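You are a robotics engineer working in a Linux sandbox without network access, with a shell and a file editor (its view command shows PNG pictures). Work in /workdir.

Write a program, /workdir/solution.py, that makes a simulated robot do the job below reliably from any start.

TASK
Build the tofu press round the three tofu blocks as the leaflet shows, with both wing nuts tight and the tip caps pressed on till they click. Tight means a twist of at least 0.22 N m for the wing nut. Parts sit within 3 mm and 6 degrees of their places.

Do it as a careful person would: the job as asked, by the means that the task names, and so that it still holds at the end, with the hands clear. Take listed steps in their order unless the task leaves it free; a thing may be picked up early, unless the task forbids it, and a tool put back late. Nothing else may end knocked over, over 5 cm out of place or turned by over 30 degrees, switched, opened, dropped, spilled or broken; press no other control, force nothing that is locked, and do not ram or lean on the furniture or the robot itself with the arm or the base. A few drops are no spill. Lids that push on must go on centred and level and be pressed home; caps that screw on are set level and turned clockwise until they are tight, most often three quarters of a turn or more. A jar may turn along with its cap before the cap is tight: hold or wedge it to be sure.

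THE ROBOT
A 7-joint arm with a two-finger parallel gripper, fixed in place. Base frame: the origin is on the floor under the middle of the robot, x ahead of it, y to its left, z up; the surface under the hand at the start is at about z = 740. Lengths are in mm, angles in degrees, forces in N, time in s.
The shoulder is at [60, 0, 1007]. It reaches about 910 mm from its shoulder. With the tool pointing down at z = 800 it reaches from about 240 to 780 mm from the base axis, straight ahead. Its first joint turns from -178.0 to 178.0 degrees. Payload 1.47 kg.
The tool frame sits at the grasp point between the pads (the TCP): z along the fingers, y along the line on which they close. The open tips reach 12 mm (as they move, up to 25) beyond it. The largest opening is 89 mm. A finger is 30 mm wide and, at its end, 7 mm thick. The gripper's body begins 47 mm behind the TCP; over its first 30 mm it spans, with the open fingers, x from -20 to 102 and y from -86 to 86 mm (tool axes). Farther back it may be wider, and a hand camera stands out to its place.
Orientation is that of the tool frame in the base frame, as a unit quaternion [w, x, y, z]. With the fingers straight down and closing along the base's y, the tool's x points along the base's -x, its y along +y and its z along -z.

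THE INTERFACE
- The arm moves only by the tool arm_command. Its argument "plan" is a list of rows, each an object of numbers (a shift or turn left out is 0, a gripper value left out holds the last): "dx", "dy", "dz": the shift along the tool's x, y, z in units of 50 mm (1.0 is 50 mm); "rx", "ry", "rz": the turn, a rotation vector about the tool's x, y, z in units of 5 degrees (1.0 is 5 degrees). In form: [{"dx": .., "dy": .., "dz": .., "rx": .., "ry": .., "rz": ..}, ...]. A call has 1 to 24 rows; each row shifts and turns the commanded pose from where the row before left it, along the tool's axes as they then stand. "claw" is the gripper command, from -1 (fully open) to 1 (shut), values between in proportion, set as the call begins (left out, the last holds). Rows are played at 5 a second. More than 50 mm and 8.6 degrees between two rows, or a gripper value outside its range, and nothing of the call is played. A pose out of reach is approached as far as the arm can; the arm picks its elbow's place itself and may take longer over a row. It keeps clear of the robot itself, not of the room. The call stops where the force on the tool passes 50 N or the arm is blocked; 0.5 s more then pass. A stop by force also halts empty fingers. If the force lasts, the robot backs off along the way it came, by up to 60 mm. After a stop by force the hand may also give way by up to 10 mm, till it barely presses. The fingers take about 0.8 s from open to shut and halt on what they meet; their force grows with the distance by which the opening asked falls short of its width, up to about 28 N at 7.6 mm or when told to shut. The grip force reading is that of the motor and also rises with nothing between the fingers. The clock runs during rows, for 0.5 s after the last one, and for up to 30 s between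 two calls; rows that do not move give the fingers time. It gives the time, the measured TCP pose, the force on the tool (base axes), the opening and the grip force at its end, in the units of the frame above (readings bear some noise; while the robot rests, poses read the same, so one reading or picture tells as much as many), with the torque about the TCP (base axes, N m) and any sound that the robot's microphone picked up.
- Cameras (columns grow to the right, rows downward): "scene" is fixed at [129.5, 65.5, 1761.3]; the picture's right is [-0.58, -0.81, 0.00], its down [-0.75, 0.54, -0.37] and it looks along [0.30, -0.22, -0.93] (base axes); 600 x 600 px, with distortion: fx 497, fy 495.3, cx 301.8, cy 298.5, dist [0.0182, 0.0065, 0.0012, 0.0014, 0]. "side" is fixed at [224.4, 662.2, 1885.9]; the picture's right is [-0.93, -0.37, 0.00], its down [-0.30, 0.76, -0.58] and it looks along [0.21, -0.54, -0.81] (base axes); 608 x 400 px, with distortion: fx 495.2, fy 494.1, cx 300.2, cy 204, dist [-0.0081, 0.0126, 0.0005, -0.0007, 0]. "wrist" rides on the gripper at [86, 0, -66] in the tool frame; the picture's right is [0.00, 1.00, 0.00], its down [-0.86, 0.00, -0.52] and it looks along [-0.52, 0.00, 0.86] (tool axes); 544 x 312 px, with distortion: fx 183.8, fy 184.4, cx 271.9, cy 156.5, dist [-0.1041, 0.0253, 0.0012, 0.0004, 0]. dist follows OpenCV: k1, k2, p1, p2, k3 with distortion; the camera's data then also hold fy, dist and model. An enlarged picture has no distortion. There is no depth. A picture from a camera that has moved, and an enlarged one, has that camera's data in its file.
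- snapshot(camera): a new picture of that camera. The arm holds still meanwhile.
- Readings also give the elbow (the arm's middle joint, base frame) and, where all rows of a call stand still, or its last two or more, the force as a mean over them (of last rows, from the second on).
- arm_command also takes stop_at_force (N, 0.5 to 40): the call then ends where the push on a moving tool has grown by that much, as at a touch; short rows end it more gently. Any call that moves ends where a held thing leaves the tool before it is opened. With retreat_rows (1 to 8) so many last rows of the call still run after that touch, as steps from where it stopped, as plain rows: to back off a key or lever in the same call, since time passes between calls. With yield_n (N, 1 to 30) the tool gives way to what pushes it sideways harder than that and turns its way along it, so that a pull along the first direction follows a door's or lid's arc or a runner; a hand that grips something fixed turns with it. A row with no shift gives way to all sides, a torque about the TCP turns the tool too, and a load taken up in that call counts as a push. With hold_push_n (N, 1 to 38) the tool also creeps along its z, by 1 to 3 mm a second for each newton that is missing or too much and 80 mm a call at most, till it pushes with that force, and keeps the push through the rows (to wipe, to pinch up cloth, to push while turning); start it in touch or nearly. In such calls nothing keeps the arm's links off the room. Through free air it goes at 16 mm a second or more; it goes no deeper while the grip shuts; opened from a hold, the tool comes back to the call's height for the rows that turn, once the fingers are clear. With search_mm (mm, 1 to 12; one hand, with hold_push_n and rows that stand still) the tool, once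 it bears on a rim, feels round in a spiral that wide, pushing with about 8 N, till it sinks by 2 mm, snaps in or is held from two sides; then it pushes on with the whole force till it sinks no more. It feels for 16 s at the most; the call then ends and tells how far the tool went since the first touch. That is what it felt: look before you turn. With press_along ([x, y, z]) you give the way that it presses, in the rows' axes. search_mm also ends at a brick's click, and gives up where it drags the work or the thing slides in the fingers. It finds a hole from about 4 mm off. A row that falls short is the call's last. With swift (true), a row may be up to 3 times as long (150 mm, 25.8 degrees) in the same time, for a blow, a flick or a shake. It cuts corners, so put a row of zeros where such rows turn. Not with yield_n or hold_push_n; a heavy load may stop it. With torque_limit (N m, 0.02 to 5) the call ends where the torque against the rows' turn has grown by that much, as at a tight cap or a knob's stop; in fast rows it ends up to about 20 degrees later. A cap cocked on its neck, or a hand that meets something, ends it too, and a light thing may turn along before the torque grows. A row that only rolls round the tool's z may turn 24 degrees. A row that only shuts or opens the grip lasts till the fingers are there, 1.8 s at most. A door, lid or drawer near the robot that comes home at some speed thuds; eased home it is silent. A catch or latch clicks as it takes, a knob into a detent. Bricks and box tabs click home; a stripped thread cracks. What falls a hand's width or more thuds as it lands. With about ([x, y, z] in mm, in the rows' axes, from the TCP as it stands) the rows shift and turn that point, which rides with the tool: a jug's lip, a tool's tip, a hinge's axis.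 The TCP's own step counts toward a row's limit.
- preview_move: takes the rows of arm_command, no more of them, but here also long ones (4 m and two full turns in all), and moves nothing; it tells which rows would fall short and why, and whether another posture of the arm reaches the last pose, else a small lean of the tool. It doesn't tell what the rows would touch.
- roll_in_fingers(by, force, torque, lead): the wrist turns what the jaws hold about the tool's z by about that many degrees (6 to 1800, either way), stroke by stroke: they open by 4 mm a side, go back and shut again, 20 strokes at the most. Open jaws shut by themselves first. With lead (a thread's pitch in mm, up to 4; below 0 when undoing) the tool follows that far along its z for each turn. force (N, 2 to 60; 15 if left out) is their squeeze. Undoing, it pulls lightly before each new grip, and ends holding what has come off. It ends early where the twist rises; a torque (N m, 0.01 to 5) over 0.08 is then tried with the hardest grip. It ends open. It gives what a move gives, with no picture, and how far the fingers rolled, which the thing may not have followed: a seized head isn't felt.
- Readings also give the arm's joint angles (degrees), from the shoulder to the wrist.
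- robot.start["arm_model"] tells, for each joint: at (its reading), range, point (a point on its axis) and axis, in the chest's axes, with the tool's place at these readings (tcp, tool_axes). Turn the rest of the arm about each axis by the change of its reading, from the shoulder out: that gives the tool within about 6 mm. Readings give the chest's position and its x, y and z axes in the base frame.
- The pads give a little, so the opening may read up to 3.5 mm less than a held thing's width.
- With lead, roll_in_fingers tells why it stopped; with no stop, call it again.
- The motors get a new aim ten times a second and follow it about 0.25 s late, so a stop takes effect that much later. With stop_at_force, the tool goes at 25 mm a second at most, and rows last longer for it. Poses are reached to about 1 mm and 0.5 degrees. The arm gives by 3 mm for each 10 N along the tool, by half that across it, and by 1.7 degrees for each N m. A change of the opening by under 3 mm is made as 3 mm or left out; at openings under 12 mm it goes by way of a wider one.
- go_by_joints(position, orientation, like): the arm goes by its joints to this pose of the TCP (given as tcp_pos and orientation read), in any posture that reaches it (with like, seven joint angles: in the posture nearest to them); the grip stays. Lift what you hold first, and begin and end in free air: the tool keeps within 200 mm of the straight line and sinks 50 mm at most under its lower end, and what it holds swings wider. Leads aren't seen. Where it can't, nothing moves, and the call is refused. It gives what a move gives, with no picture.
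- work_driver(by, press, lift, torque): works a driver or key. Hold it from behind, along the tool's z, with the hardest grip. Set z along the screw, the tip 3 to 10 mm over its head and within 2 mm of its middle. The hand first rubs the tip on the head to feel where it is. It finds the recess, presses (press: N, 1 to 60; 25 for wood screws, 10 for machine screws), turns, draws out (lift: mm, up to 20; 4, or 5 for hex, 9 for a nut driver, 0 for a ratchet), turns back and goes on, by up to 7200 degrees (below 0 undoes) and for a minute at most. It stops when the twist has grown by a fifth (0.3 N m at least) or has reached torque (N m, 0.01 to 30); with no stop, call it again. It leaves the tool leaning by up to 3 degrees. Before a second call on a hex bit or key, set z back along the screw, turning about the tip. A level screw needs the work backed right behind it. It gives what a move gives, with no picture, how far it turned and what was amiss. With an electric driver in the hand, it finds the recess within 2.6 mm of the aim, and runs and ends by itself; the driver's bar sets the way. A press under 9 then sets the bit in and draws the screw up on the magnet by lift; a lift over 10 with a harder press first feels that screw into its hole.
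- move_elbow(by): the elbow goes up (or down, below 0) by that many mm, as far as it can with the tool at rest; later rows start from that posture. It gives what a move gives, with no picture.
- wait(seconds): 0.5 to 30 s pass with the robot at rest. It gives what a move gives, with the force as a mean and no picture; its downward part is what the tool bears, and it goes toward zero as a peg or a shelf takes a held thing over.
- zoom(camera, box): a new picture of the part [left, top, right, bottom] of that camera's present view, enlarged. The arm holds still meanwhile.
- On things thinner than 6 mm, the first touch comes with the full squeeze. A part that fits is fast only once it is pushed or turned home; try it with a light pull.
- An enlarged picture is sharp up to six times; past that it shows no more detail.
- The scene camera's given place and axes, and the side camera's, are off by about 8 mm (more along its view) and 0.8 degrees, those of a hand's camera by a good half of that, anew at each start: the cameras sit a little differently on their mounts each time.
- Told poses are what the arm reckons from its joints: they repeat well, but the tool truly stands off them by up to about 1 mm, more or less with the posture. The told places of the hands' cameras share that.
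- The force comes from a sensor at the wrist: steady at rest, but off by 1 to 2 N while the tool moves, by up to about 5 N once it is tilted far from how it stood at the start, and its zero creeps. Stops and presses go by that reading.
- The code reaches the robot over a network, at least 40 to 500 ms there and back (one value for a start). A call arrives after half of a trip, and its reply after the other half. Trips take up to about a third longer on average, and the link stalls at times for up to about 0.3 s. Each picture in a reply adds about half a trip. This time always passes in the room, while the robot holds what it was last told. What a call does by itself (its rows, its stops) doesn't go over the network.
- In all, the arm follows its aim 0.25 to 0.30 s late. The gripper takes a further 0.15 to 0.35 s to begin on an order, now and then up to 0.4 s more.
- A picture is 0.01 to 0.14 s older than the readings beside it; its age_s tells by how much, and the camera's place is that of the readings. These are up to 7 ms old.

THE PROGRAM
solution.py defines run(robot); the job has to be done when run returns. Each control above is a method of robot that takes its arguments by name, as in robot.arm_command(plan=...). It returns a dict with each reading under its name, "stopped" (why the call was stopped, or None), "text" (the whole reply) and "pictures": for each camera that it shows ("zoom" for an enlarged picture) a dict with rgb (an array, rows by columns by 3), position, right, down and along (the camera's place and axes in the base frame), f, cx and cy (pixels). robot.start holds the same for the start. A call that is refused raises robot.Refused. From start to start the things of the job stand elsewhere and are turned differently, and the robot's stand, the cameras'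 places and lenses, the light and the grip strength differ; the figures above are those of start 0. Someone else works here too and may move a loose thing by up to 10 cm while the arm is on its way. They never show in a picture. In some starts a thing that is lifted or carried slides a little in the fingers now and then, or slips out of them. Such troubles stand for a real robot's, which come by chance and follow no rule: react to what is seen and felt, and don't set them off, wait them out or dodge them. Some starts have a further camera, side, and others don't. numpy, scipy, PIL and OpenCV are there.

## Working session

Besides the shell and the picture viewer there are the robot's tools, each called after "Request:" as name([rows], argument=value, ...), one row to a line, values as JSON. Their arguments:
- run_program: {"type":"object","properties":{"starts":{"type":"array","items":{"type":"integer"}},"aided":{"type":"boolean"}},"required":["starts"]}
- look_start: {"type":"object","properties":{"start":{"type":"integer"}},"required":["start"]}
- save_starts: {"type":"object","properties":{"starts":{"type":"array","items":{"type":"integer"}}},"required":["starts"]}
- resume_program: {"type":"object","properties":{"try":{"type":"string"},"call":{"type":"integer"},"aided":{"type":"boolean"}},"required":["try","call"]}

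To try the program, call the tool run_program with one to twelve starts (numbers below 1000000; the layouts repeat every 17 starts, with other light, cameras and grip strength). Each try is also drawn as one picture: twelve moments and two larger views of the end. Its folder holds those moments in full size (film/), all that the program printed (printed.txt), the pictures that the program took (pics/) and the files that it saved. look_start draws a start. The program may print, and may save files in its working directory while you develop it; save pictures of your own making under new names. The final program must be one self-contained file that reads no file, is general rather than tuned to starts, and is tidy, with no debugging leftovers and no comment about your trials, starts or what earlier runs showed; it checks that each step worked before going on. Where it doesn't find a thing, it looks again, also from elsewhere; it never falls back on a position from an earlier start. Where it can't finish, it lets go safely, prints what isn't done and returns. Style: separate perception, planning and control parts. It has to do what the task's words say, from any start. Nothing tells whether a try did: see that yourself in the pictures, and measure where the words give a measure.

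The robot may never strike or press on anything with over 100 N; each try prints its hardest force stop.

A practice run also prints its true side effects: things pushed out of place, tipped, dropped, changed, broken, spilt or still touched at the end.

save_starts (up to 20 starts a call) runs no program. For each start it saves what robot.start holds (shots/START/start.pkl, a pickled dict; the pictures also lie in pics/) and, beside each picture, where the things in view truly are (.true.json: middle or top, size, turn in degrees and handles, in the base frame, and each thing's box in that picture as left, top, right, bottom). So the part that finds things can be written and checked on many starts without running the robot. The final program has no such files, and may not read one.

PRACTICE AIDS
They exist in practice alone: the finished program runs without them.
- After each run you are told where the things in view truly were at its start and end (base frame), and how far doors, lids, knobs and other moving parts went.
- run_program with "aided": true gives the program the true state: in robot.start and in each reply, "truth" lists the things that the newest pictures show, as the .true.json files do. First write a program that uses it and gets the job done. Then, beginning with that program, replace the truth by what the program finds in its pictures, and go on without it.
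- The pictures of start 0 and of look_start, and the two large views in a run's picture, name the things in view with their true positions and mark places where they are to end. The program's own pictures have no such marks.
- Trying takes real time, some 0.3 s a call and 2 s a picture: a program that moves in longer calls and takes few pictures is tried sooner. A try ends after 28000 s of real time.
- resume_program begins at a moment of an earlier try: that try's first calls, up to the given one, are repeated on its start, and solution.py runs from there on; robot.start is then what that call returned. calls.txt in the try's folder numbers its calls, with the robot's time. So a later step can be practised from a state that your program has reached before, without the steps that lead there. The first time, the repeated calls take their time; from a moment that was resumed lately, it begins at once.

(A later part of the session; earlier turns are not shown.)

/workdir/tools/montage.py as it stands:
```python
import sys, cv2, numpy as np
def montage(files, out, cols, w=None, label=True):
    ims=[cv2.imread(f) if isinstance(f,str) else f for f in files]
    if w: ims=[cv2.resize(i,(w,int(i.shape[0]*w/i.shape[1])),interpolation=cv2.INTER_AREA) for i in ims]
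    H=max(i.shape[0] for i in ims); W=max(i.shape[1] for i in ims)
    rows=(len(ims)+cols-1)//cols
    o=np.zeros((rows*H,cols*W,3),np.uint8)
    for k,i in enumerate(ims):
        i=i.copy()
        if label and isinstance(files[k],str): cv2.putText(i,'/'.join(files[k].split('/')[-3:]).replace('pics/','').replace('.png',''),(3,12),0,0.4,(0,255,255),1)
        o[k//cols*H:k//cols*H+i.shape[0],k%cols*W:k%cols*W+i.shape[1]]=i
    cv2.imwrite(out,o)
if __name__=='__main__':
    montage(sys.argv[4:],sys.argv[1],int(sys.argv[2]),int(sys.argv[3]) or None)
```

View /tmp/m.png

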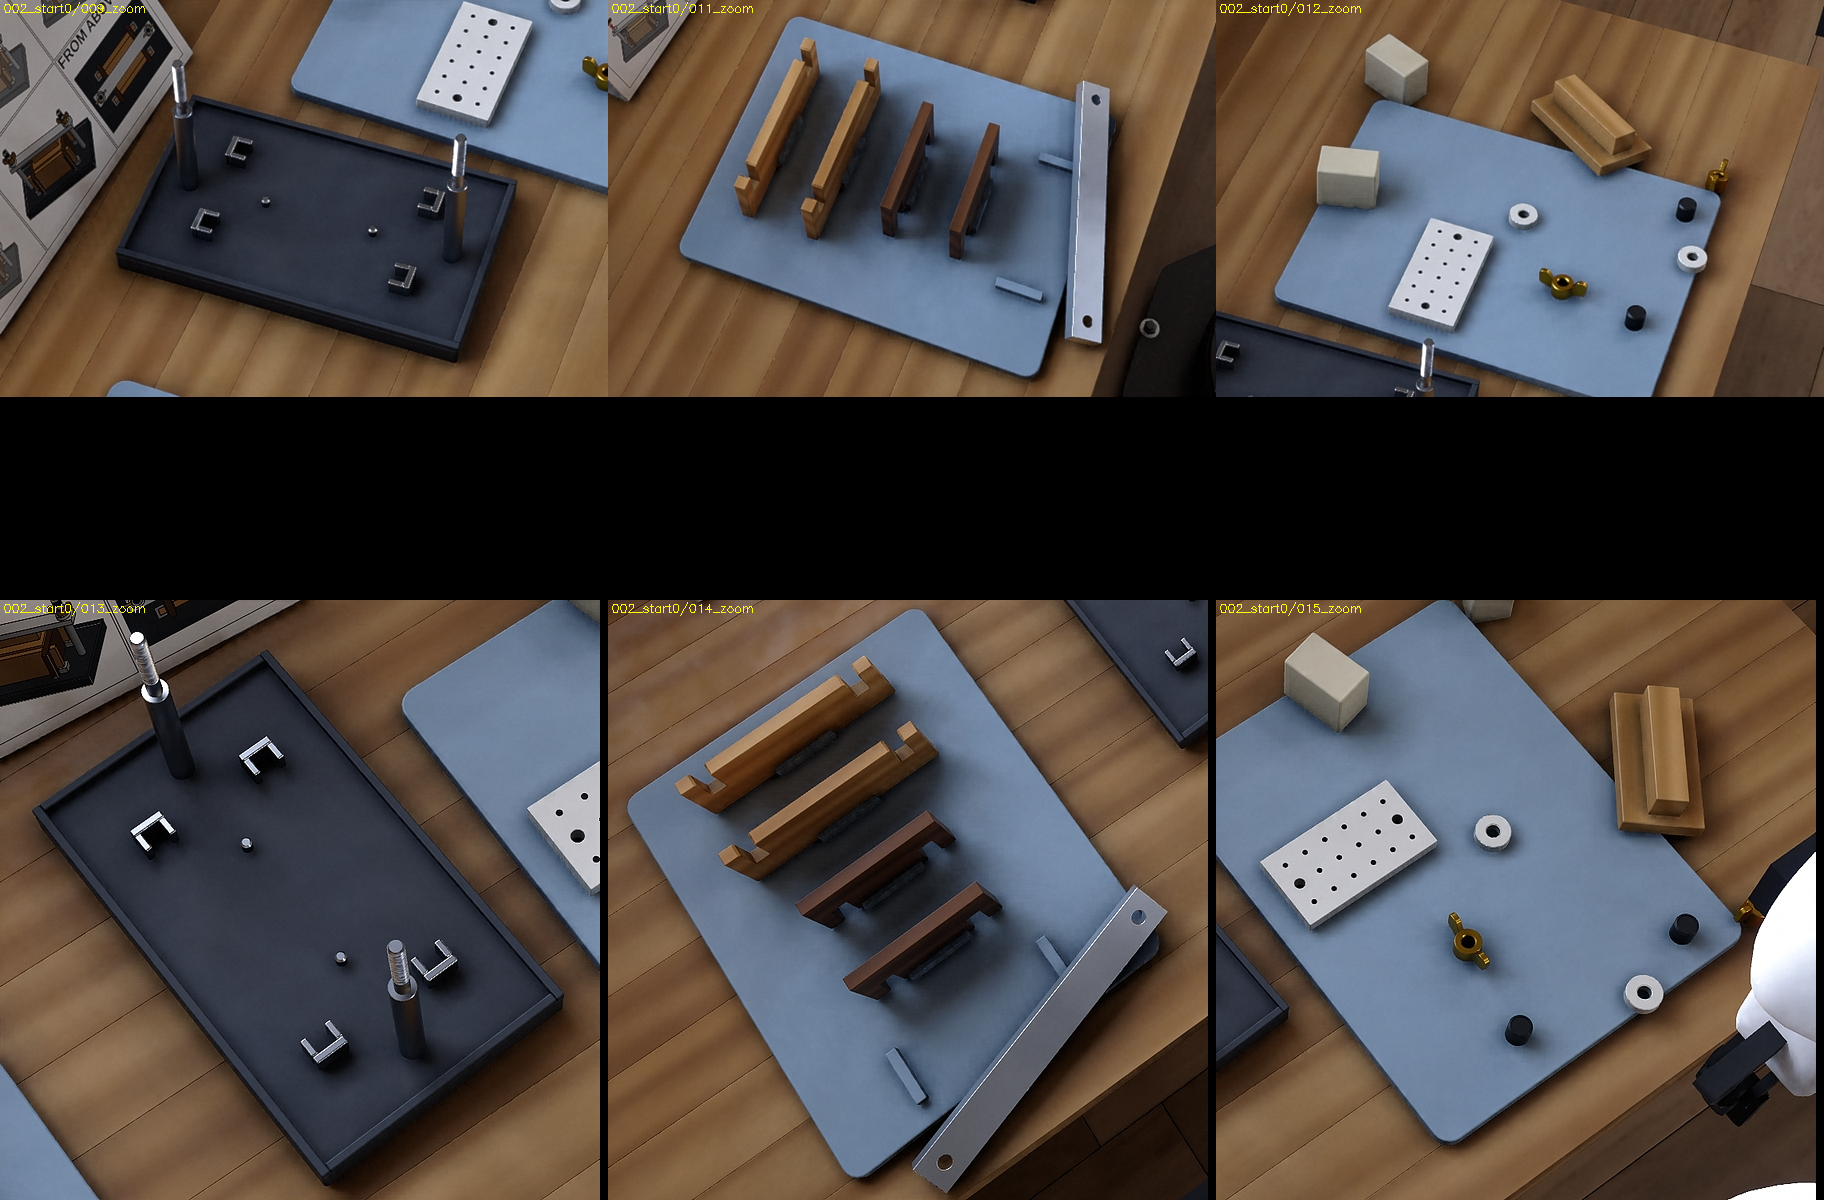

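View /tmp/m2.png

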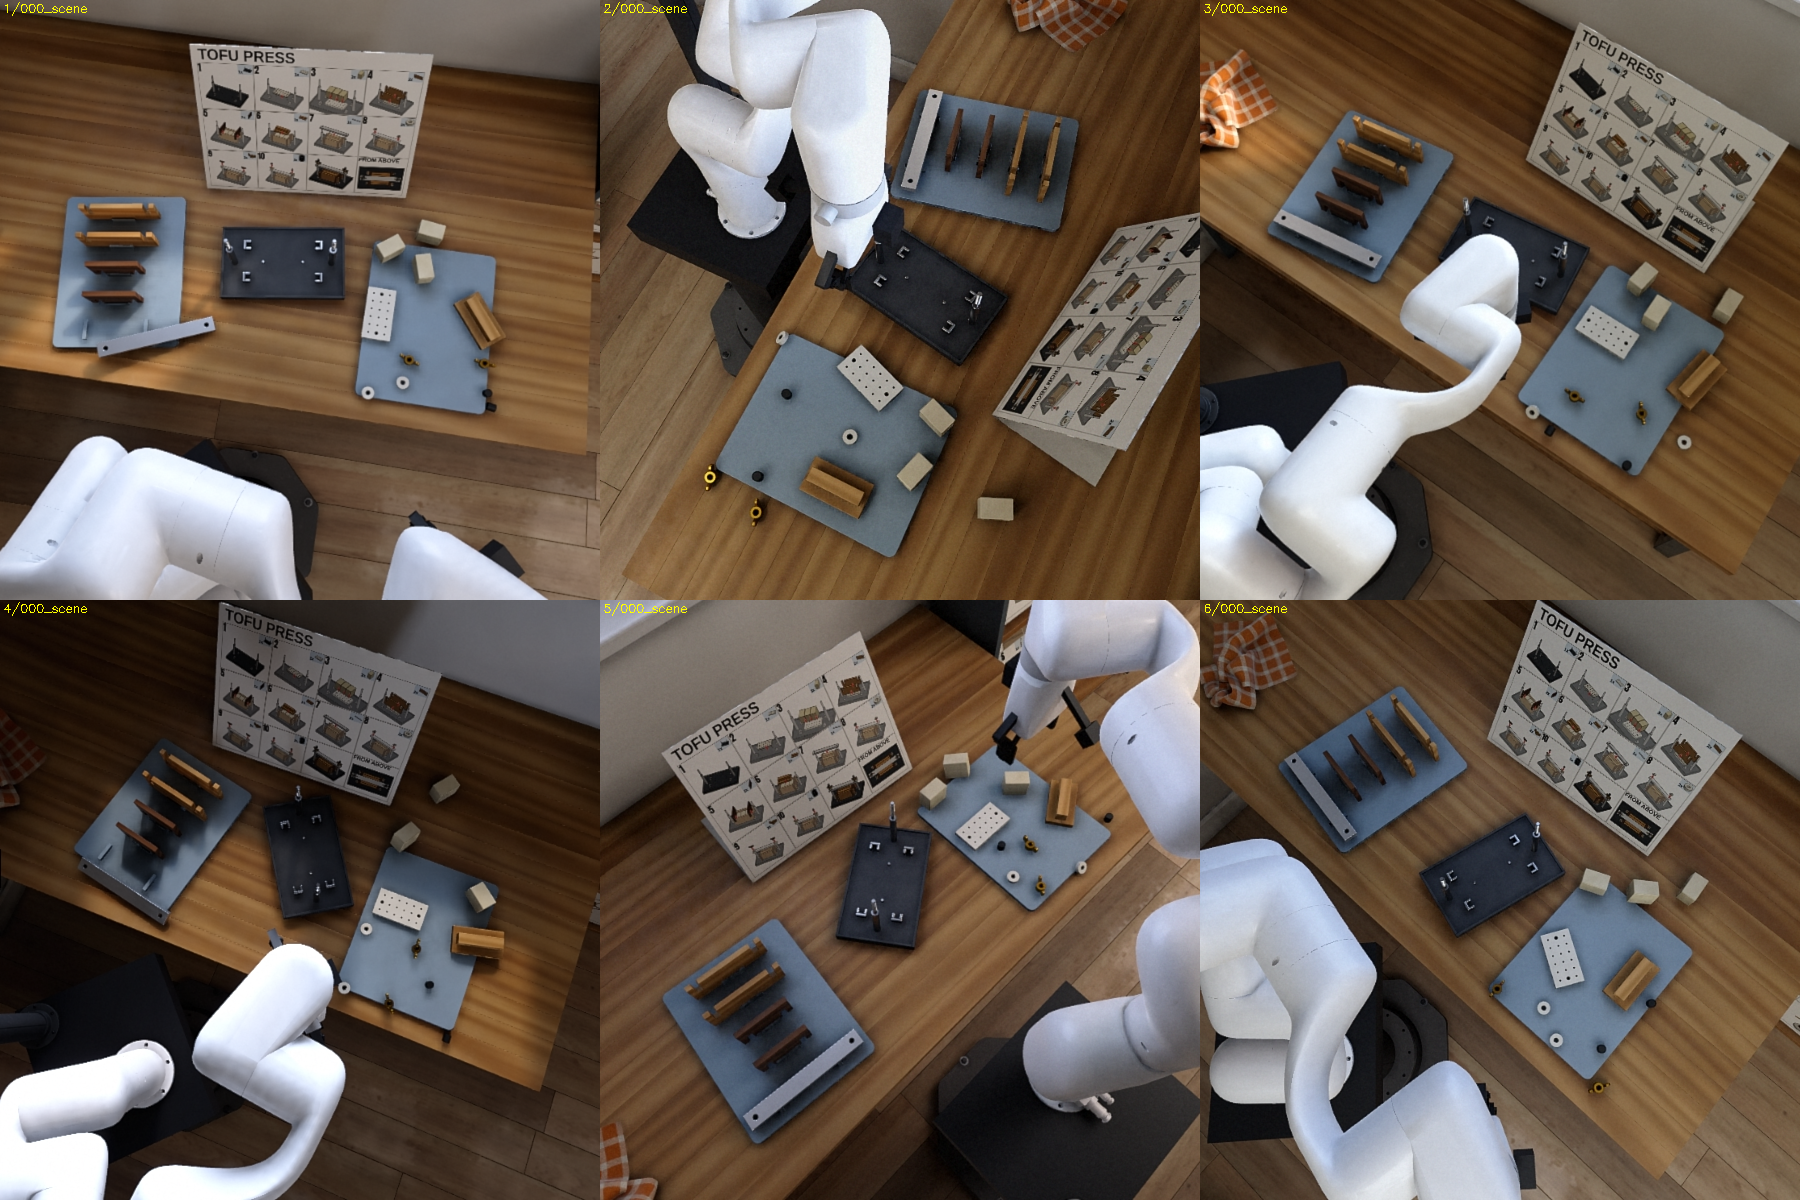

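```bash
cd /workdir && cat > tools/dump.py <<'EOF'
import json,glob,pickle,sys
for s in range(17):
    th={}
    for f in glob.glob(f'shots/{s}/pics/*.true.json'):
        for t in json.load(open(f))['things']:
            th[(t['name'],tuple(t['centre']))]=t
    st=pickle.load(open(f'shots/{s}/start.pkl','rb'))
    print('== ',s,st['tcp_pos'],list(st['pictures']),st['pictures']['scene']['position'], st['chest position'], 'wf',st['pictures']['wrist']['f'], st['pictures']['wrist']['rgb'].shape)
    out=[]
    for k in sorted(th):
        t=th[k]
        nm={'tofu press base':'BASE','drain plate':'DP','tofu block':'T','long wall':'LW','short wall':'SW','press block':'PB','cross bar':'BAR','nylon washer':'W','wing nut':'N','tip cap':'C'}.get(t['name'],t['name'])
        out.append(f"{nm}({t['centre'][0]:.0f},{t['centre'][1]:.0f},{t['centre'][2]:.0f} y{t['yaw']:.0f}"+(f" t{t['tilt']}" if t['tilt'] else '')+')')
    print(' '.join(out))
sizes=set()
for f in glob.glob(f'shots/*/pics/*.true.json'):
    for t in json.load(open(f))['things']: sizes.add((t['name'],tuple(t['size']),tuple(sorted(t))))
for s in sorted(sizes): print(s[:2])
print(set(s[2] for s in sizes))
EOF
python3 tools/dump.py;  python3 tools/montage.py /tmp/m2.png 4 450 shots/{7,8,9,10,11,12,13,14,15,16}/pics/000_scene.png
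```

```text
==  0 [199.1, -298.8, 991.6] ['scene', 'wrist', 'side'] [ 129.5   65.5 1761.3] [-0.0, -0.1, 1007.1] wf 183.8 (312, 544, 3)
BAR(300,175,760 y107 t29) DP(488,-255,755 y-90) LW(513,210,780 y-88) LW(573,213,780 y-88) W(300,-349,754 y161) W(445,-342,754 y37) PB(422,-466,762 y142 t7) SW(393,206,780 y-88) SW(453,208,780 y-88) C(326,-268,758 y117) T(594,-314,771 y104) T(604,-460,761 y-114) T(750,-271,761 y-149) BASE(543,-77,815 y3) N(303,-449,752 y85 t17) N(391,-278,760 y176)
==  1 [372.9, -119.4, 1090.7] ['scene', 'wrist', 'side'] [ 330.2  114.1 1829.6] [-0.0, -0.0, 1007.1] wf 183.8 (312, 544, 3)
BAR(201,432,761 y159 t7) DP(580,209,755 y-136) LW(248,640,780 y-37) LW(284,688,780 y-37) W(467,100,754 y170) W(532,76,754 y-125) PB(730,81,766 y81) SW(177,544,780 y-37) SW(213,592,780 y-37) C(649,-35,758 y-94) T(677,301,771 y82) T(704,228,771 y150) T(768,280,761 y-143) BASE(490,409,815 y143) N(569,103,760 y115) N(682,11,760 y126)
==  2 [373.6, -117.6, 1074.3] ['scene', 'wrist', 'side'] [ 560.6 -398.2 1780.9] [0.1, 0.1, 1007.0] wf 183.8 (312, 544, 3)
BAR(291,260,764 y-79) DP(407,-199,755 y159) LW(468,295,780 y-79) LW(527,307,780 y-79) W(239,-200,751 y161 t47) W(421,-300,754 y-53) PB(438,-378,766 y0) SW(350,272,780 y-79) SW(409,284,780 y-79) C(295,-283,758 y-103) T(535,-215,771 y70) T(539,-306,771 y-18) T(673,-302,761 y113) BASE(425,-18,815 y-11) N(249,-449,752 y-71 t17) N(341,-465,750 y114)
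==  3 [432.7, 116.6, 1005.7] ['scene', 'wrist', 'side'] [ 386.  -273.8 2115.1] [-0.0, 0.0, 1007.2] wf 183.8 (312, 544, 3)
BAR(170,456,764 y-37) DP(653,175,755 y-45) LW(279,599,780 y-37) LW(315,647,780 y-37) W(491,55,751 y83 t45) W(740,-45,744 y-42) PB(789,58,766 y-145) SW(206,504,780 y-37) SW(242,551,780 y-37) C(630,-68,758 y126) T(738,259,771 y-53) T(747,190,771 y-45) T(881,182,761 y-45) BASE(517,364,815 y-38) N(568,67,760 y-45) N(677,15,760 y-96)
==  4 [403.1, 16.7, 1059.6] ['scene', 'wrist', 'side'] [ 400.5   -2.3 1836.4] [-0.1, 0.1, 1006.9] wf 183.8 (312, 544, 3)
BAR(152,362,752 y-56 t25) DP(667,94,755 y-45) LW(328,503,780 y-58) LW(379,535,780 y-58) W(494,-7,754 y-14) W(585,84,754 y31) PB(781,-30,766 y-31) SW(227,439,780 y-58) SW(277,471,780 y-58) C(653,-69,758 y116) T(742,230,766 y106 t12) T(824,50,771 y-175) T(868,296,761 y98) BASE(536,278,815 y77) N(563,-71,760 y81) N(661,6,760 y-128)
==  5 [452.4, -261.8, 1059.5] ['scene', 'wrist', 'side'] [ 161.   283.4 1775.1] [-0.0, -0.2, 1007.1] wf 183.8 (312, 544, 3)
BAR(359,326,764 y-95) DP(488,-255,755 y-90) LW(538,309,780 y-95) LW(598,303,780 y-95) W(289,-326,751 y-114 t49) W(368,-213,754 y143) PB(411,-412,766 y-56) SW(419,320,780 y-95) SW(479,314,780 y-95) C(430,-247,758 y85) T(506,-372,771 y-43) T(607,-230,771 y-179) T(624,-318,769 y129 t17) BASE(533,-25,815 y127) N(316,-234,760 y-40) N(391,-289,760 y-10)
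==  6 [373.8, -117.7, 1067.8] ['scene', 'wrist', 'side'] [ 411.9   14.4 1815. ] [-0.1, 0.0, 1007.2] wf 183.8 (312, 544, 3)
BAR(55,521,764 y-56) DP(521,162,755 y-78) LW(204,623,780 y-56) LW(253,657,780 y-56) W(479,71,754 y-159) W(498,11,754 y130) PB(648,113,766 y45) SW(105,555,780 y-56) SW(154,589,780 y-56) C(679,68,758 y-114) T(595,305,771 y-112) T(686,281,767 y84 t13) T(784,282,761 y-40) BASE(397,339,815 y28) N(395,110,760 y45) N(568,-76,750 y-164)
==  7 [366.1, 154.5, 1075.2] ['scene', 'wrist', 'side'] [ 314.8  -30.8 2167.4] [0.1, -0.3, 1007.0] wf 183.8 (312, 544, 3)
BAR(90,557,764 y-54) DP(596,235,755 y-45) LW(237,661,780 y-54) LW(286,696,780 y-54) W(489,180,754 y78) W(537,22,754 y78) PB(689,52,763 y-119 t11) SW(139,592,780 y-54) SW(188,627,780 y-54) C(570,-26,748 y132 t90) T(617,325,771 y-106) T(692,351,766 y-56 t12) T(781,223,771 y85) BASE(384,358,815 y175) N(534,204,760 y-47) N(591,148,760 y151)
==  8 [434.4, -158.2, 1044.8] ['scene', 'wrist', 'side'] [  28.9 -101.4 2174. ] [0.0, 0.0, 1006.9] wf 183.8 (312, 544, 3)
BAR(346,195,762 y-57 t24) DP(487,-354,755 y-90) LW(546,240,780 y-72) LW(603,259,780 y-72) W(361,-559,744 y-19) W(421,-305,754 y125) PB(493,-566,762 y-117 t7) SW(431,204,780 y-72) SW(488,222,780 y-72) C(391,-444,758 y-113) T(560,-395,771 y-171) T(656,-331,761 y159) T(686,-472,761 y-93) BASE(422,-128,815 y-158) N(309,-396,760 y-171) N(314,-312,760 y-17)
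==  9 [382.4, -85.8, 1086.6] ['scene', 'wrist', 'side'] [ -58.6 -153.4 2130.4] [0.0, 0.0, 1007.0] wf 183.8 (312, 544, 3)
BAR(336,127,764 y-89) DP(454,-391,755 y50) LW(516,131,780 y-89) LW(576,133,780 y-89) W(287,-366,750 y-42 t37) W(336,-386,754 y33) PB(488,-528,766 y0) SW(396,128,780 y-89) SW(456,130,780 y-89) C(464,-598,748 y2 t90) T(541,-623,755 y-99 t90) T(642,-351,761 y-41) T(728,-482,761 y41) BASE(523,-190,815 y-90) N(316,-458,760 y-5) N(346,-560,760 y-17)
==  10 [218.8, -288.5, 1019.0] ['scene', 'wrist', 'side'] [ 213.7  184.4 1867.9] [-0.1, -0.1, 1006.9] wf 183.8 (312, 544, 3)
BAR(357,324,764 y-94) DP(488,-255,755 y-90) LW(537,313,780 y-94) LW(597,309,780 y-94) W(316,-202,754 y-11) W(471,-407,754 y-115) PB(313,-453,763 y151 t9) SW(417,320,780 y-94) SW(477,317,780 y-94) C(425,-198,758 y-1) T(545,-464,761 y-93) T(627,-211,768 y79 t16) T(663,-387,761 y112) BASE(533,-25,815 y31) N(316,-346,760 y93) N(365,-312,760 y154)
==  11 [418.0, -198.8, 1060.9] ['scene', 'wrist', 'side'] [  32.  -317.3 2171. ] [-0.0, 0.0, 1007.1] wf 183.8 (312, 544, 3)
BAR(360,301,762 y86 t27) DP(496,-208,755 y-153) LW(513,261,780 y-94) LW(573,257,780 y-94) W(348,-261,754 y-146) W(382,-318,754 y106) PB(450,-464,762 y-31 t8) SW(394,268,780 y-94) SW(453,265,780 y-94) C(296,-412,758 y-27) T(642,-220,761 y-178) T(687,-448,761 y-54) T(715,-332,761 y0) BASE(491,-17,815 y-164) N(437,-368,760 y-154) N(490,-296,760 y-20)
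==  12 [362.4, -147.2, 1090.5] ['scene', 'wrist', 'side'] [ 125.  -761.7 1385.8] [0.2, -0.2, 1007.0] wf 183.8 (312, 544, 3)
BAR(326,240,764 y91) DP(488,-255,755 y-90) LW(517,225,780 y-83) LW(577,232,780 y-83) W(392,-207,754 y6) W(400,-300,754 y-5) PB(488,-378,766 y0) SW(398,209,780 y-83) SW(458,217,780 y-83) C(368,-400,758 y-123) T(664,-344,761 y143) T(691,-252,761 y71) T(760,-347,761 y63) BASE(470,-40,815 y-178) N(334,-246,760 y151) N(465,-450,749 y176 t90)
==  13 [104.7, 471.2, 1013.1] ['scene', 'wrist', 'side'] [ 409.  -124.9 2103.4] [0.1, 0.2, 1006.9] wf 183.8 (312, 544, 3)
BAR(48,494,751 y132 t25) DP(559,275,755 y-43) LW(209,654,780 y-48) LW(254,694,780 y-48) W(520,39,751 y43 t43) W(558,183,754 y52) PB(683,132,764 y56 t15) SW(121,573,780 y-48) SW(165,613,780 y-48) C(432,206,758 y-178) T(686,366,765 y-109 t20) T(719,278,771 y165) T(795,258,765 y64 t24) BASE(393,432,815 y40) N(410,122,749 y-43 t90) N(590,71,760 y-132)
==  14 [460.5, -46.5, 1027.8] ['scene', 'wrist', 'side'] [  47.7  277.3 1802.6] [0.0, 0.0, 1006.9] wf 183.8 (312, 544, 3)
BAR(181,409,764 y-30) DP(596,165,755 y-45) LW(271,565,780 y-30) LW(301,617,780 y-30) W(459,111,754 y137) W(533,89,754 y172) PB(683,78,766 y45) SW(211,461,780 y-30) SW(241,513,780 y-30) C(575,60,758 y-81) T(707,298,755 y-164 t90) T(769,230,755 y-154 t90) T(833,86,755 y-15 t90) BASE(410,260,815 y39) N(646,6,760 y135) N(721,20,754 y141 t36)
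==  15 [398.4, 118.5, 1065.7] ['scene', 'wrist', 'side'] [  22.  -107.7 2163.4] [0.2, -0.1, 1006.9] wf 183.8 (312, 544, 3)
BAR(301,292,764 y-97) DP(327,-465,751 y96 t7) LW(480,269,780 y-97) LW(540,262,780 y-97) W(238,-280,751 y111 t43) W(418,-382,754 y22) PB(414,-295,766 y96) SW(361,284,780 y-97) SW(420,277,780 y-97) C(317,-207,758 y101) T(488,-469,761 y-3) T(585,-310,767 y-108 t15) T(597,-226,761 y-12) BASE(485,-48,815 y165) N(335,-330,760 y79) N(436,-465,750 y169)
==  16 [421.5, 30.6, 1092.7] ['scene', 'wrist', 'side'] [ 228.1  137.2 2190.6] [-0.1, 0.1, 1006.9] wf 183.8 (312, 544, 3)
BAR(135,604,764 y-36) DP(596,306,755 y-45) LW(241,750,780 y-36) LW(276,798,780 y-36) W(492,238,754 y9) W(651,194,754 y79) PB(649,71,762 y39 t11) SW(170,653,780 y-36) SW(206,701,780 y-36) C(704,182,758 y39) T(631,376,771 y33) T(745,298,771 y55) T(772,450,761 y-41) BASE(381,430,815 y-170) N(585,119,760 y-82) N(620,217,760 y-137)
('cross bar', (226.0, 28.0, 12.0))
('cross bar', (226.0, 28.0, 12.0))
('drain plate', (104.0, 56.0, 10.0))
('long wall', (150.0, 10.0, 60.0))
('long wall', (150.0, 10.0, 60.0))
('nylon washer', (23.0, 23.0, 8.0))
('nylon washer', (23.0, 23.0, 8.0))
('press block', (104.0, 56.0, 32.0))
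('short wall', (102.0, 10.0, 60.0))
('short wall', (102.0, 10.0, 60.0))
('tip cap', (16.0, 16.0, 16.0))
('tip cap', (16.0, 16.0, 16.0))
('tofu block', (31.0, 50.0, 42.0))
('tofu block', (31.0, 50.0, 42.0))
('tofu press base', (250.0, 150.0, 150.0))
('wing nut', (41.0, 17.0, 20.0))
('wing nut', (41.0, 17.0, 20.0))
{('box', 'centre', 'foot_top_z', 'name', 'size', 'tilt', 'yaw'), ('centre', 'foot_top_z', 'name', 'size', 'tilt', 'yaw')}
```

View /tmp/m2.png

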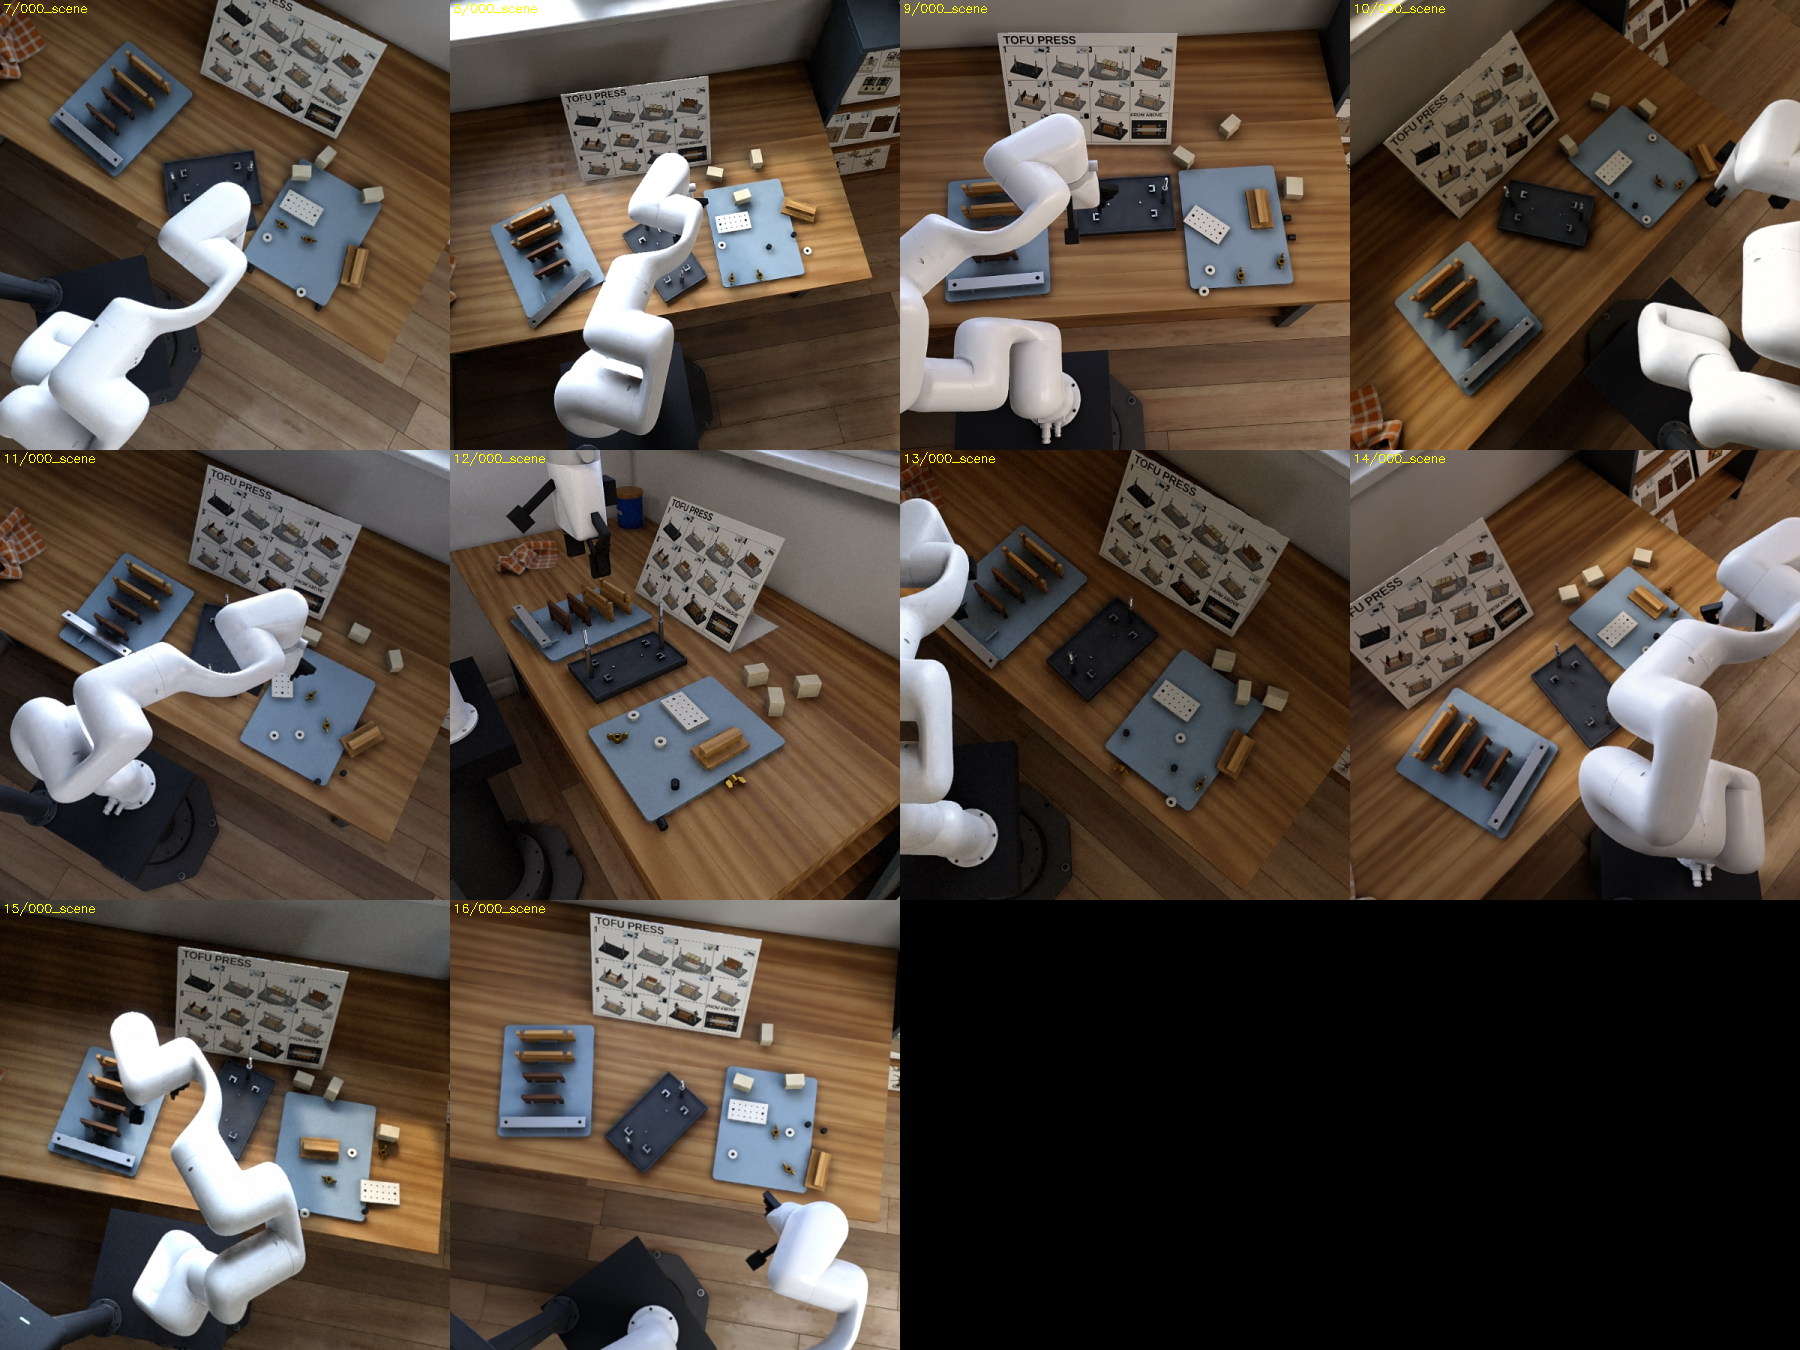

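Request:
save_starts(starts=[17,18,19,20,34,35,1000,1001,1002,1003])

```text
shots/17: start.pkl, pics/000_scene.true.json, pics/000_wrist.true.json, pics/000_side.true.json
shots/18: start.pkl, pics/000_scene.true.json, pics/000_wrist.true.json, pics/000_side.true.json
shots/19: start.pkl, pics/000_scene.true.json, pics/000_wrist.true.json, pics/000_side.true.json
shots/20: start.pkl, pics/000_scene.true.json, pics/000_wrist.true.json, pics/000_side.true.json
shots/34: start.pkl, pics/000_scene.true.json, pics/000_wrist.true.json, pics/000_side.true.json
shots/35: start.pkl, pics/000_scene.true.json, pics/000_wrist.true.json, pics/000_side.true.json
shots/1000: start.pkl, pics/000_scene.true.json, pics/000_wrist.true.json, pics/000_side.true.json
shots/1001: start.pkl, pics/000_scene.true.json, pics/000_wrist.true.json, pics/000_side.true.json
shots/1002: start.pkl, pics/000_scene.true.json, pics/000_wrist.true.json, pics/000_side.true.json
shots/1003: start.pkl, pics/000_scene.true.json, pics/000_wrist.true.json, pics/000_side.true.json
```

```bash
cd /workdir && sed -e 's/for s in range(17)/for s in [17,34,18,35,20,1000]/' tools/dump.py | python3 - | head -12; python3 - <<'EOF'
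import pickle,glob
import numpy as np
for s in list(range(21))+[34,35,1000,1001,1002,1003]:
    st=pickle.load(open(f'/workdir/shots/{s}/start.pkl','rb'))
    p=st['pictures']
    print(s,st['orientation'],st['joint angles'],st['arm_model']['point'][0],[(k,p[k]['f'],p[k]['rgb'].shape[:2]) for k in p])
print({k:v for k,v in p['wrist'].items() if k!='rgb'})
EOF
pip list 2>/dev/null | head -50; which gcc g++ cc
```

```text
==  17 [451.8, 101.2, 1022.8] ['scene', 'wrist', 'side'] [ -24.7 -271.3 2087.4] [-0.1, -0.0, 1007.1] wf 183.8 (312, 544, 3)
BAR(300,175,760 y107 t29) DP(488,-255,755 y-90) LW(513,210,780 y-88) LW(573,213,780 y-88) W(300,-349,754 y161) W(445,-342,754 y37) PB(422,-466,762 y142 t7) SW(393,206,780 y-88) SW(453,208,780 y-88) C(326,-268,758 y117) T(594,-314,771 y104) T(604,-460,761 y-114) T(750,-271,761 y-149) BASE(543,-77,815 y3) N(303,-449,752 y85 t17) N(391,-278,760 y176)
==  34 [470.7, -11.0, 1056.0] ['scene', 'wrist', 'side'] [ 710.8 -198.6 1772.3] [-0.0, -0.1, 1007.0] wf 183.8 (312, 544, 3)
BAR(300,175,760 y107 t29) DP(488,-255,755 y-90) LW(513,210,780 y-88) LW(573,213,780 y-88) W(300,-349,754 y161) W(445,-342,754 y37) PB(422,-466,762 y142 t7) SW(393,206,780 y-88) SW(453,208,780 y-88) C(326,-268,758 y117) T(594,-314,771 y104) T(604,-460,761 y-114) T(750,-271,761 y-149) BASE(543,-77,815 y3) N(303,-449,752 y85 t17) N(391,-278,760 y176)
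==  18 [376.5, -107.8, 1069.3] ['scene', 'wrist', 'side'] [ 361.6    7.2 1802.9] [-0.0, -0.1, 1007.0] wf 183.8 (312, 544, 3)
BAR(201,432,761 y159 t7) DP(580,209,755 y-136) LW(248,640,780 y-37) LW(284,688,780 y-37) W(467,100,754 y170) W(532,76,754 y-125) PB(730,81,766 y81) SW(177,544,780 y-37) SW(213,592,780 y-37) C(649,-35,758 y-94) T(677,301,771 y82) T(704,228,771 y150) T(768,280,761 y-143) BASE(490,409,815 y143) N(569,103,760 y115) N(682,11,760 y126)
==  35 [426.5, -131.6, 1032.4] ['scene', 'wrist', 'side'] [ 388.9  188.1 1843.7] [0.1, -0.1, 1006.9] wf 183.8 (312, 544, 3)
BAR(201,432,761 y159 t7) DP(580,209,755 y-136) LW(248,640,780 y-37) LW(284,688,780 y-37) W(467,100,754 y170) W(532,76,754 y-125) PB(730,81,766 y81) SW(177,544,780 y-37) SW(213,592,780 y-37) C(649,-35,758 y-94) T(677,301,771 y82) T(704,228,771 y150) T(768,280,761 y-143) BASE(490,409,815 y143) N(569,103,760 y115) N(682,11,760 y126)
==  20 [206.1, 396.6, 1090.2] ['scene', 'wrist', 'side'] [ 339.2  -48.  1823.6] [0.2, 0.0, 1007.1] wf 183.8 (312, 544, 3)
BAR(170,456,764 y-37) DP(653,175,755 y-45) LW(279,599,780 y-37) LW(315,647,780 y-37) W(491,55,751 y83 t45) W(740,-45,744 y-42) PB(789,58,766 y-145) SW(206,504,780 y-37) SW(242,551,780 y-37) C(630,-68,758 y126) T(738,259,771 y-53) T(747,190,771 y-45) T(881,182,761 y-45) BASE(517,364,815 y-38) N(568,67,760 y-45) N(677,15,760 y-96)
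==  1000 [388.4, -48.5, 1090.5] ['scene', 'wrist', 'side'] [ 437.7 -152.9 1797.2] [-0.0, 0.1, 1007.0] wf 183.8 (312, 544, 3)
BAR(181,409,764 y-30) DP(596,165,755 y-45) LW(271,565,780 y-30) LW(301,617,780 y-30) W(459,111,754 y137) W(533,89,754 y172) PB(683,78,766 y45) SW(211,461,780 y-30) SW(241,513,780 y-30) C(575,60,758 y-81) T(707,298,755 y-164 t90) T(769,230,755 y-154 t90) T(833,86,755 y-15 t90) BASE(410,260,815 y39) N(646,6,760 y135) N(721,20,754 y141 t36)
0 [0.001, 0.0, 1.0, 0.0] [-65.3, -28.5, 0.2, 139.6, 0.2, 68.9, 114.8] [60.0, 0.0, 0.0] [('scene', 497.0, (600, 600)), ('wrist', 183.8, (312, 544)), ('side', 495.2, (400, 608))]
1 [0.0, 0.0, 1.0, 0.0] [-91.7, -47.6, 44.3, 120.4, 31.2, 96.5, 125.6] [60.0, 0.0, 0.0] [('scene', 558.1, (600, 600)), ('wrist', 183.8, (312, 544)), ('side', 535.7, (400, 608))]
2 [0.0, -0.001, 1.0, 0.0] [-93.1, -50.0, 45.8, 123.1, 33.5, 95.6, 124.0] [60.0, 0.0, 0.0] [('scene', 624.4, (600, 600)), ('wrist', 183.8, (312, 544)), ('side', 376.8, (400, 608))]
3 [-0.001, 0.001, 1.0, 0.0] [91.5, -38.9, -58.7, 125.4, -33.0, 79.4, -133.6] [60.0, 0.0, 0.0] [('scene', 782.0, (600, 600)), ('wrist', 183.8, (312, 544)), ('side', 497.0, (400, 608))]
4 [0.001, 0.001, 1.0, 0.0] [77.4, -50.8, -48.4, 124.2, -35.6, 94.0, -140.9] [60.0, 0.0, 0.0] [('scene', 518.5, (600, 600)), ('wrist', 183.8, (312, 544)), ('side', 439.1, (400, 608))]
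5 [0.0, -0.001, 1.0, 0.0] [-33.3, -1.5, -0.4, 103.5, 0.0, 78.1, 146.2] [60.0, 0.0, 0.0] [('scene', 571.3, (600, 600)), ('wrist', 183.8, (312, 544)), ('side', 535.7, (400, 608))]
6 [0.0, -0.001, 1.0, 0.0] [-93.4, -50.7, 46.3, 124.1, 34.2, 95.0, 123.5] [60.0, 0.0, 0.0] [('scene', 559.8, (600, 600)), ('wrist', 183.8, (312, 544)), ('side', 535.7, (400, 608))]
7 [-0.001, 0.0, 1.0, 0.0] [56.6, -29.1, -22.7, 124.0, -10.9, 83.3, -142.1] [60.0, 0.0, 0.0] [('scene', 731.7, (600, 600)), ('wrist', 183.8, (312, 544)), ('side', 434.0, (400, 608))]
8 [-0.001, 0.0, 1.0, 0.001] [-44.7, -14.9, 19.2, 118.7, 5.0, 75.6, 152.7] [60.0, 0.0, 0.0] [('scene', 643.6, (600, 600)), ('wrist', 183.8, (312, 544)), ('side', 471.5, (400, 608))]
9 [0.0, -0.001, 1.0, 0.0] [-90.2, -51.4, 45.5, 120.8, 34.3, 98.7, 128.0] [60.0, 0.0, 0.0] [('scene', 785.4, (600, 600)), ('wrist', 183.8, (312, 544)), ('side', 476.7, (400, 608))]
10 [-0.001, 0.0, 1.0, 0.0] [-59.5, -29.2, -1.3, 135.6, -0.8, 73.6, 119.6] [60.0, 0.0, 0.0] [('scene', 555.6, (600, 600)), ('wrist', 183.8, (312, 544)), ('side', 439.8, (400, 608))]
11 [-0.001, -0.001, 1.0, 0.0] [-42.9, -13.9, 12.2, 115.7, 3.0, 78.0, 148.2] [60.0, 0.0, 0.0] [('scene', 730.1, (600, 600)), ('wrist', 183.8, (312, 544)), ('side', 535.7, (400, 608))]
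12 [0.0, 0.0, 1.0, 0.0] [-34.3, -27.5, 6.2, 122.6, 2.9, 84.8, 151.0] [60.0, 0.0, 0.0] [('scene', 559.2, (600, 600)), ('wrist', 183.8, (312, 544)), ('side', 387.2, (400, 608))]
13 [0.0, 0.0, 1.0, 0.0] [84.3, -0.8, 0.3, 110.2, 0.0, 70.6, -95.4] [60.0, 0.0, 0.0] [('scene', 774.9, (600, 600)), ('wrist', 183.8, (312, 544)), ('side', 535.7, (400, 608))]
14 [0.0, -0.001, 1.0, 0.0] [-94.7, -50.5, 61.9, 118.6, 42.8, 90.8, 136.0] [60.0, 0.0, 0.0] [('scene', 580.8, (600, 600)), ('wrist', 183.8, (312, 544)), ('side', 422.8, (400, 608))]
15 [0.002, -0.003, 1.0, 0.0] [71.7, -32.9, -39.4, 122.8, -20.4, 84.0, -141.0] [60.0, 0.0, 0.0] [('scene', 722.2, (600, 600)), ('wrist', 183.8, (312, 544)), ('side', 424.1, (400, 608))]
16 [0.0, 0.0, 1.0, 0.0] [80.5, -44.3, -49.3, 115.8, -32.2, 95.6, -142.8] [60.0, 0.0, 0.0] [('scene', 728.2, (600, 600)), ('wrist', 183.8, (312, 544)), ('side', 390.5, (400, 608))]
17 [0.001, 0.0, 1.0, -0.001] [95.1, -40.7, -61.6, 120.2, -35.4, 83.5, -134.8] [60.0, 0.0, 0.0] [('scene', 760.3, (600, 600)), ('wrist', 183.8, (312, 544)), ('side', 474.5, (400, 608))]
18 [0.0, 0.0, 1.0, -0.001] [-92.4, -51.4, 46.3, 123.8, 34.5, 95.7, 124.8] [60.0, 0.0, 0.0] [('scene', 588.1, (600, 600)), ('wrist', 183.8, (312, 544)), ('side', 413.2, (400, 608))]
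19 [0.0, 0.0, 1.0, 0.0] [95.6, -34.7, -77.1, 107.7, -34.0, 82.6, -153.9] [60.0, 0.0, 0.0] [('scene', 572.7, (600, 600)), ('wrist', 183.8, (312, 544)), ('side', 358.4, (400, 608))]
20 [0.0, 0.0, 1.0, 0.0] [69.5, -10.8, 0.3, 108.2, 0.0, 82.5, -110.2] [60.0, 0.0, 0.0] [('scene', 550.1, (600, 600)), ('wrist', 183.8, (312, 544)), ('side', 437.6, (400, 608))]
34 [0.0, -0.001, 1.0, 0.0] [82.8, -41.3, -61.2, 113.8, -35.4, 89.3, -150.5] [60.0, 0.0, 0.0] [('scene', 540.0, (600, 600)), ('wrist', 183.8, (312, 544)), ('side', 448.8, (400, 608))]
35 [0.0, 0.0, 1.0, 0.0] [-39.8, -18.2, 17.5, 123.7, 5.6, 73.8, 155.2] [60.0, 0.0, 0.0] [('scene', 546.2, (600, 600)), ('wrist', 183.8, (312, 544)), ('side', 417.3, (400, 608))]
1000 [0.0, 0.0, 1.0, 0.0] [-83.4, -51.2, 45.0, 120.4, 33.9, 99.1, 134.7] [60.0, 0.0, 0.0] [('scene', 662.6, (600, 600)), ('wrist', 183.8, (312, 544)), ('side', 437.0, (400, 608))]
1001 [0.0, -0.001, 1.0, 0.001] [-65.9, 0.3, -1.2, 104.9, 0.0, 74.9, 112.7] [60.0, 0.0, 0.0] [('scene', 620.3, (600, 600)), ('wrist', 183.8, (312, 544)), ('side', 425.4, (400, 608))]
1002 [0.0, 0.001, 1.0, 0.001] [94.8, -40.9, -61.3, 119.6, -35.2, 84.2, -135.1] [60.0, 0.0, 0.0] [('scene', 717.4, (600, 600)), ('wrist', 183.8, (312, 544)), ('side', 447.7, (400, 608))]
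1003 [0.0, 0.0, 1.0, 0.0] [86.6, -36.8, -58.6, 112.5, -30.8, 88.9, -145.4] [60.0, 0.0, 0.0] [('scene', 493.2, (600, 600)), ('wrist', 183.8, (312, 544)), ('side', 406.6, (400, 608))]
{'position': array([ 376.5,   49.7, 1138.2]), 'right': array([1.e-04, 1.e+00, 2.e-04]), 'down': array([ 8.564e-01, -1.000e-04,  5.163e-01]), 'along': array([ 5.163e-01,  1.000e-04, -8.564e-01]), 'f': 183.8, 'cx': 271.9, 'cy': 156.5, 'fy': 184.4, 'dist': array([-0.1041,  0.0253,  0.0012,  0.0004,  0.    ]), 'model': 'radial', 'age_s': 0.021}which: no gcc in (/usr/local/sbin:/usr/local/bin:/usr/sbin:/usr/bin:/sbin:/bin)
which: no g++ in (/usr/local/sbin:/usr/local/bin:/usr/sbin:/usr/bin:/sbin:/bin)
which: no cc in (/usr/local/sbin:/usr/local/bin:/usr/sbin:/usr/bin:/sbin:/bin)
```

```bash
cd /workdir && cat > solution.py <<'EOF'
import os, sys, time, pickle
import numpy as np
from scipy.spatial.transform import Rotation as Rot
def q_of(R):
    x,y,z,w=Rot.from_matrix(R).as_quat(); return [float(w),float(x),float(y),float(z)]
def down(yaw):
    c,s=np.cos(np.radians(yaw)),np.sin(np.radians(yaw))
    return np.array([[c,s,0],[s,-c,0],[0,0,-1.]])
def run(robot):
    print(os.getcwd(), os.listdir('.'), os.path.exists('/workdir/tools/dump.py'), os.cpu_count())
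    t=time.time(); a=np.random.rand(1500,1500); a@a; print('mm',time.time()-t)
    def call(name,**k):
        t=time.time()
        try: r=getattr(robot,name)(**k)
        except robot.Refused as e:
            print(name,'REFUSED',e); return
        print('--',name,round(time.time()-t,2),'s', {c:(p['rgb'].shape,p['f'],p['cx'],p['cy']) for c,p in r.get('pictures',{}).items()}, [k for k in r if k not in robot.start], r['stopped']); print(r['text']); return r
    call('go_by_joints',position=[400,0,1000],orientation=q_of(down(0)),like=[0,-10,0,120,0,70,0])
    call('arm_command',plan=[{'dx':1.0},{'dy':0.5,'rz':1}],claw=0.0)
    call('preview_move',plan=[{'dx':5.0},{'dx':5.0},{'dx':-10.0},{'rz':40}])
    call('preview_move',plan=[{'dx':1.0}])
    r=call('snapshot',camera='wrist'); print(r.keys(), {k:v for k,v in r['pictures']['wrist'].items() if k!='rgb'})
    r=call('zoom',camera='wrist',box=[0,0,544,312]); print(r.keys(), {k:v for k,v in r['pictures']['zoom'].items() if k!='rgb'})
    call('zoom',camera='wrist',box=[172,112,372,312])
    call('zoom',camera='wrist',box=[222,112,322,312])
    call('zoom',camera='wrist',box=[252.5,212.5,292.5,232.5])
    call('zoom',camera='wrist',box=[172,212,372,342])
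    call('zoom',camera='scene',box=[0,0,600,600])
    call('wait',seconds=0.5)
    for c in (0.5,0.8,1.0,-0.5):
        r=robot.arm_command(plan=[{}],claw=c); print(c,r['grip_width'],r['grasp_force'],r['clock'])
        robot.zoom(camera='wrist',box=[136,156,408,312])
EOF
```

```text
(no output)
```

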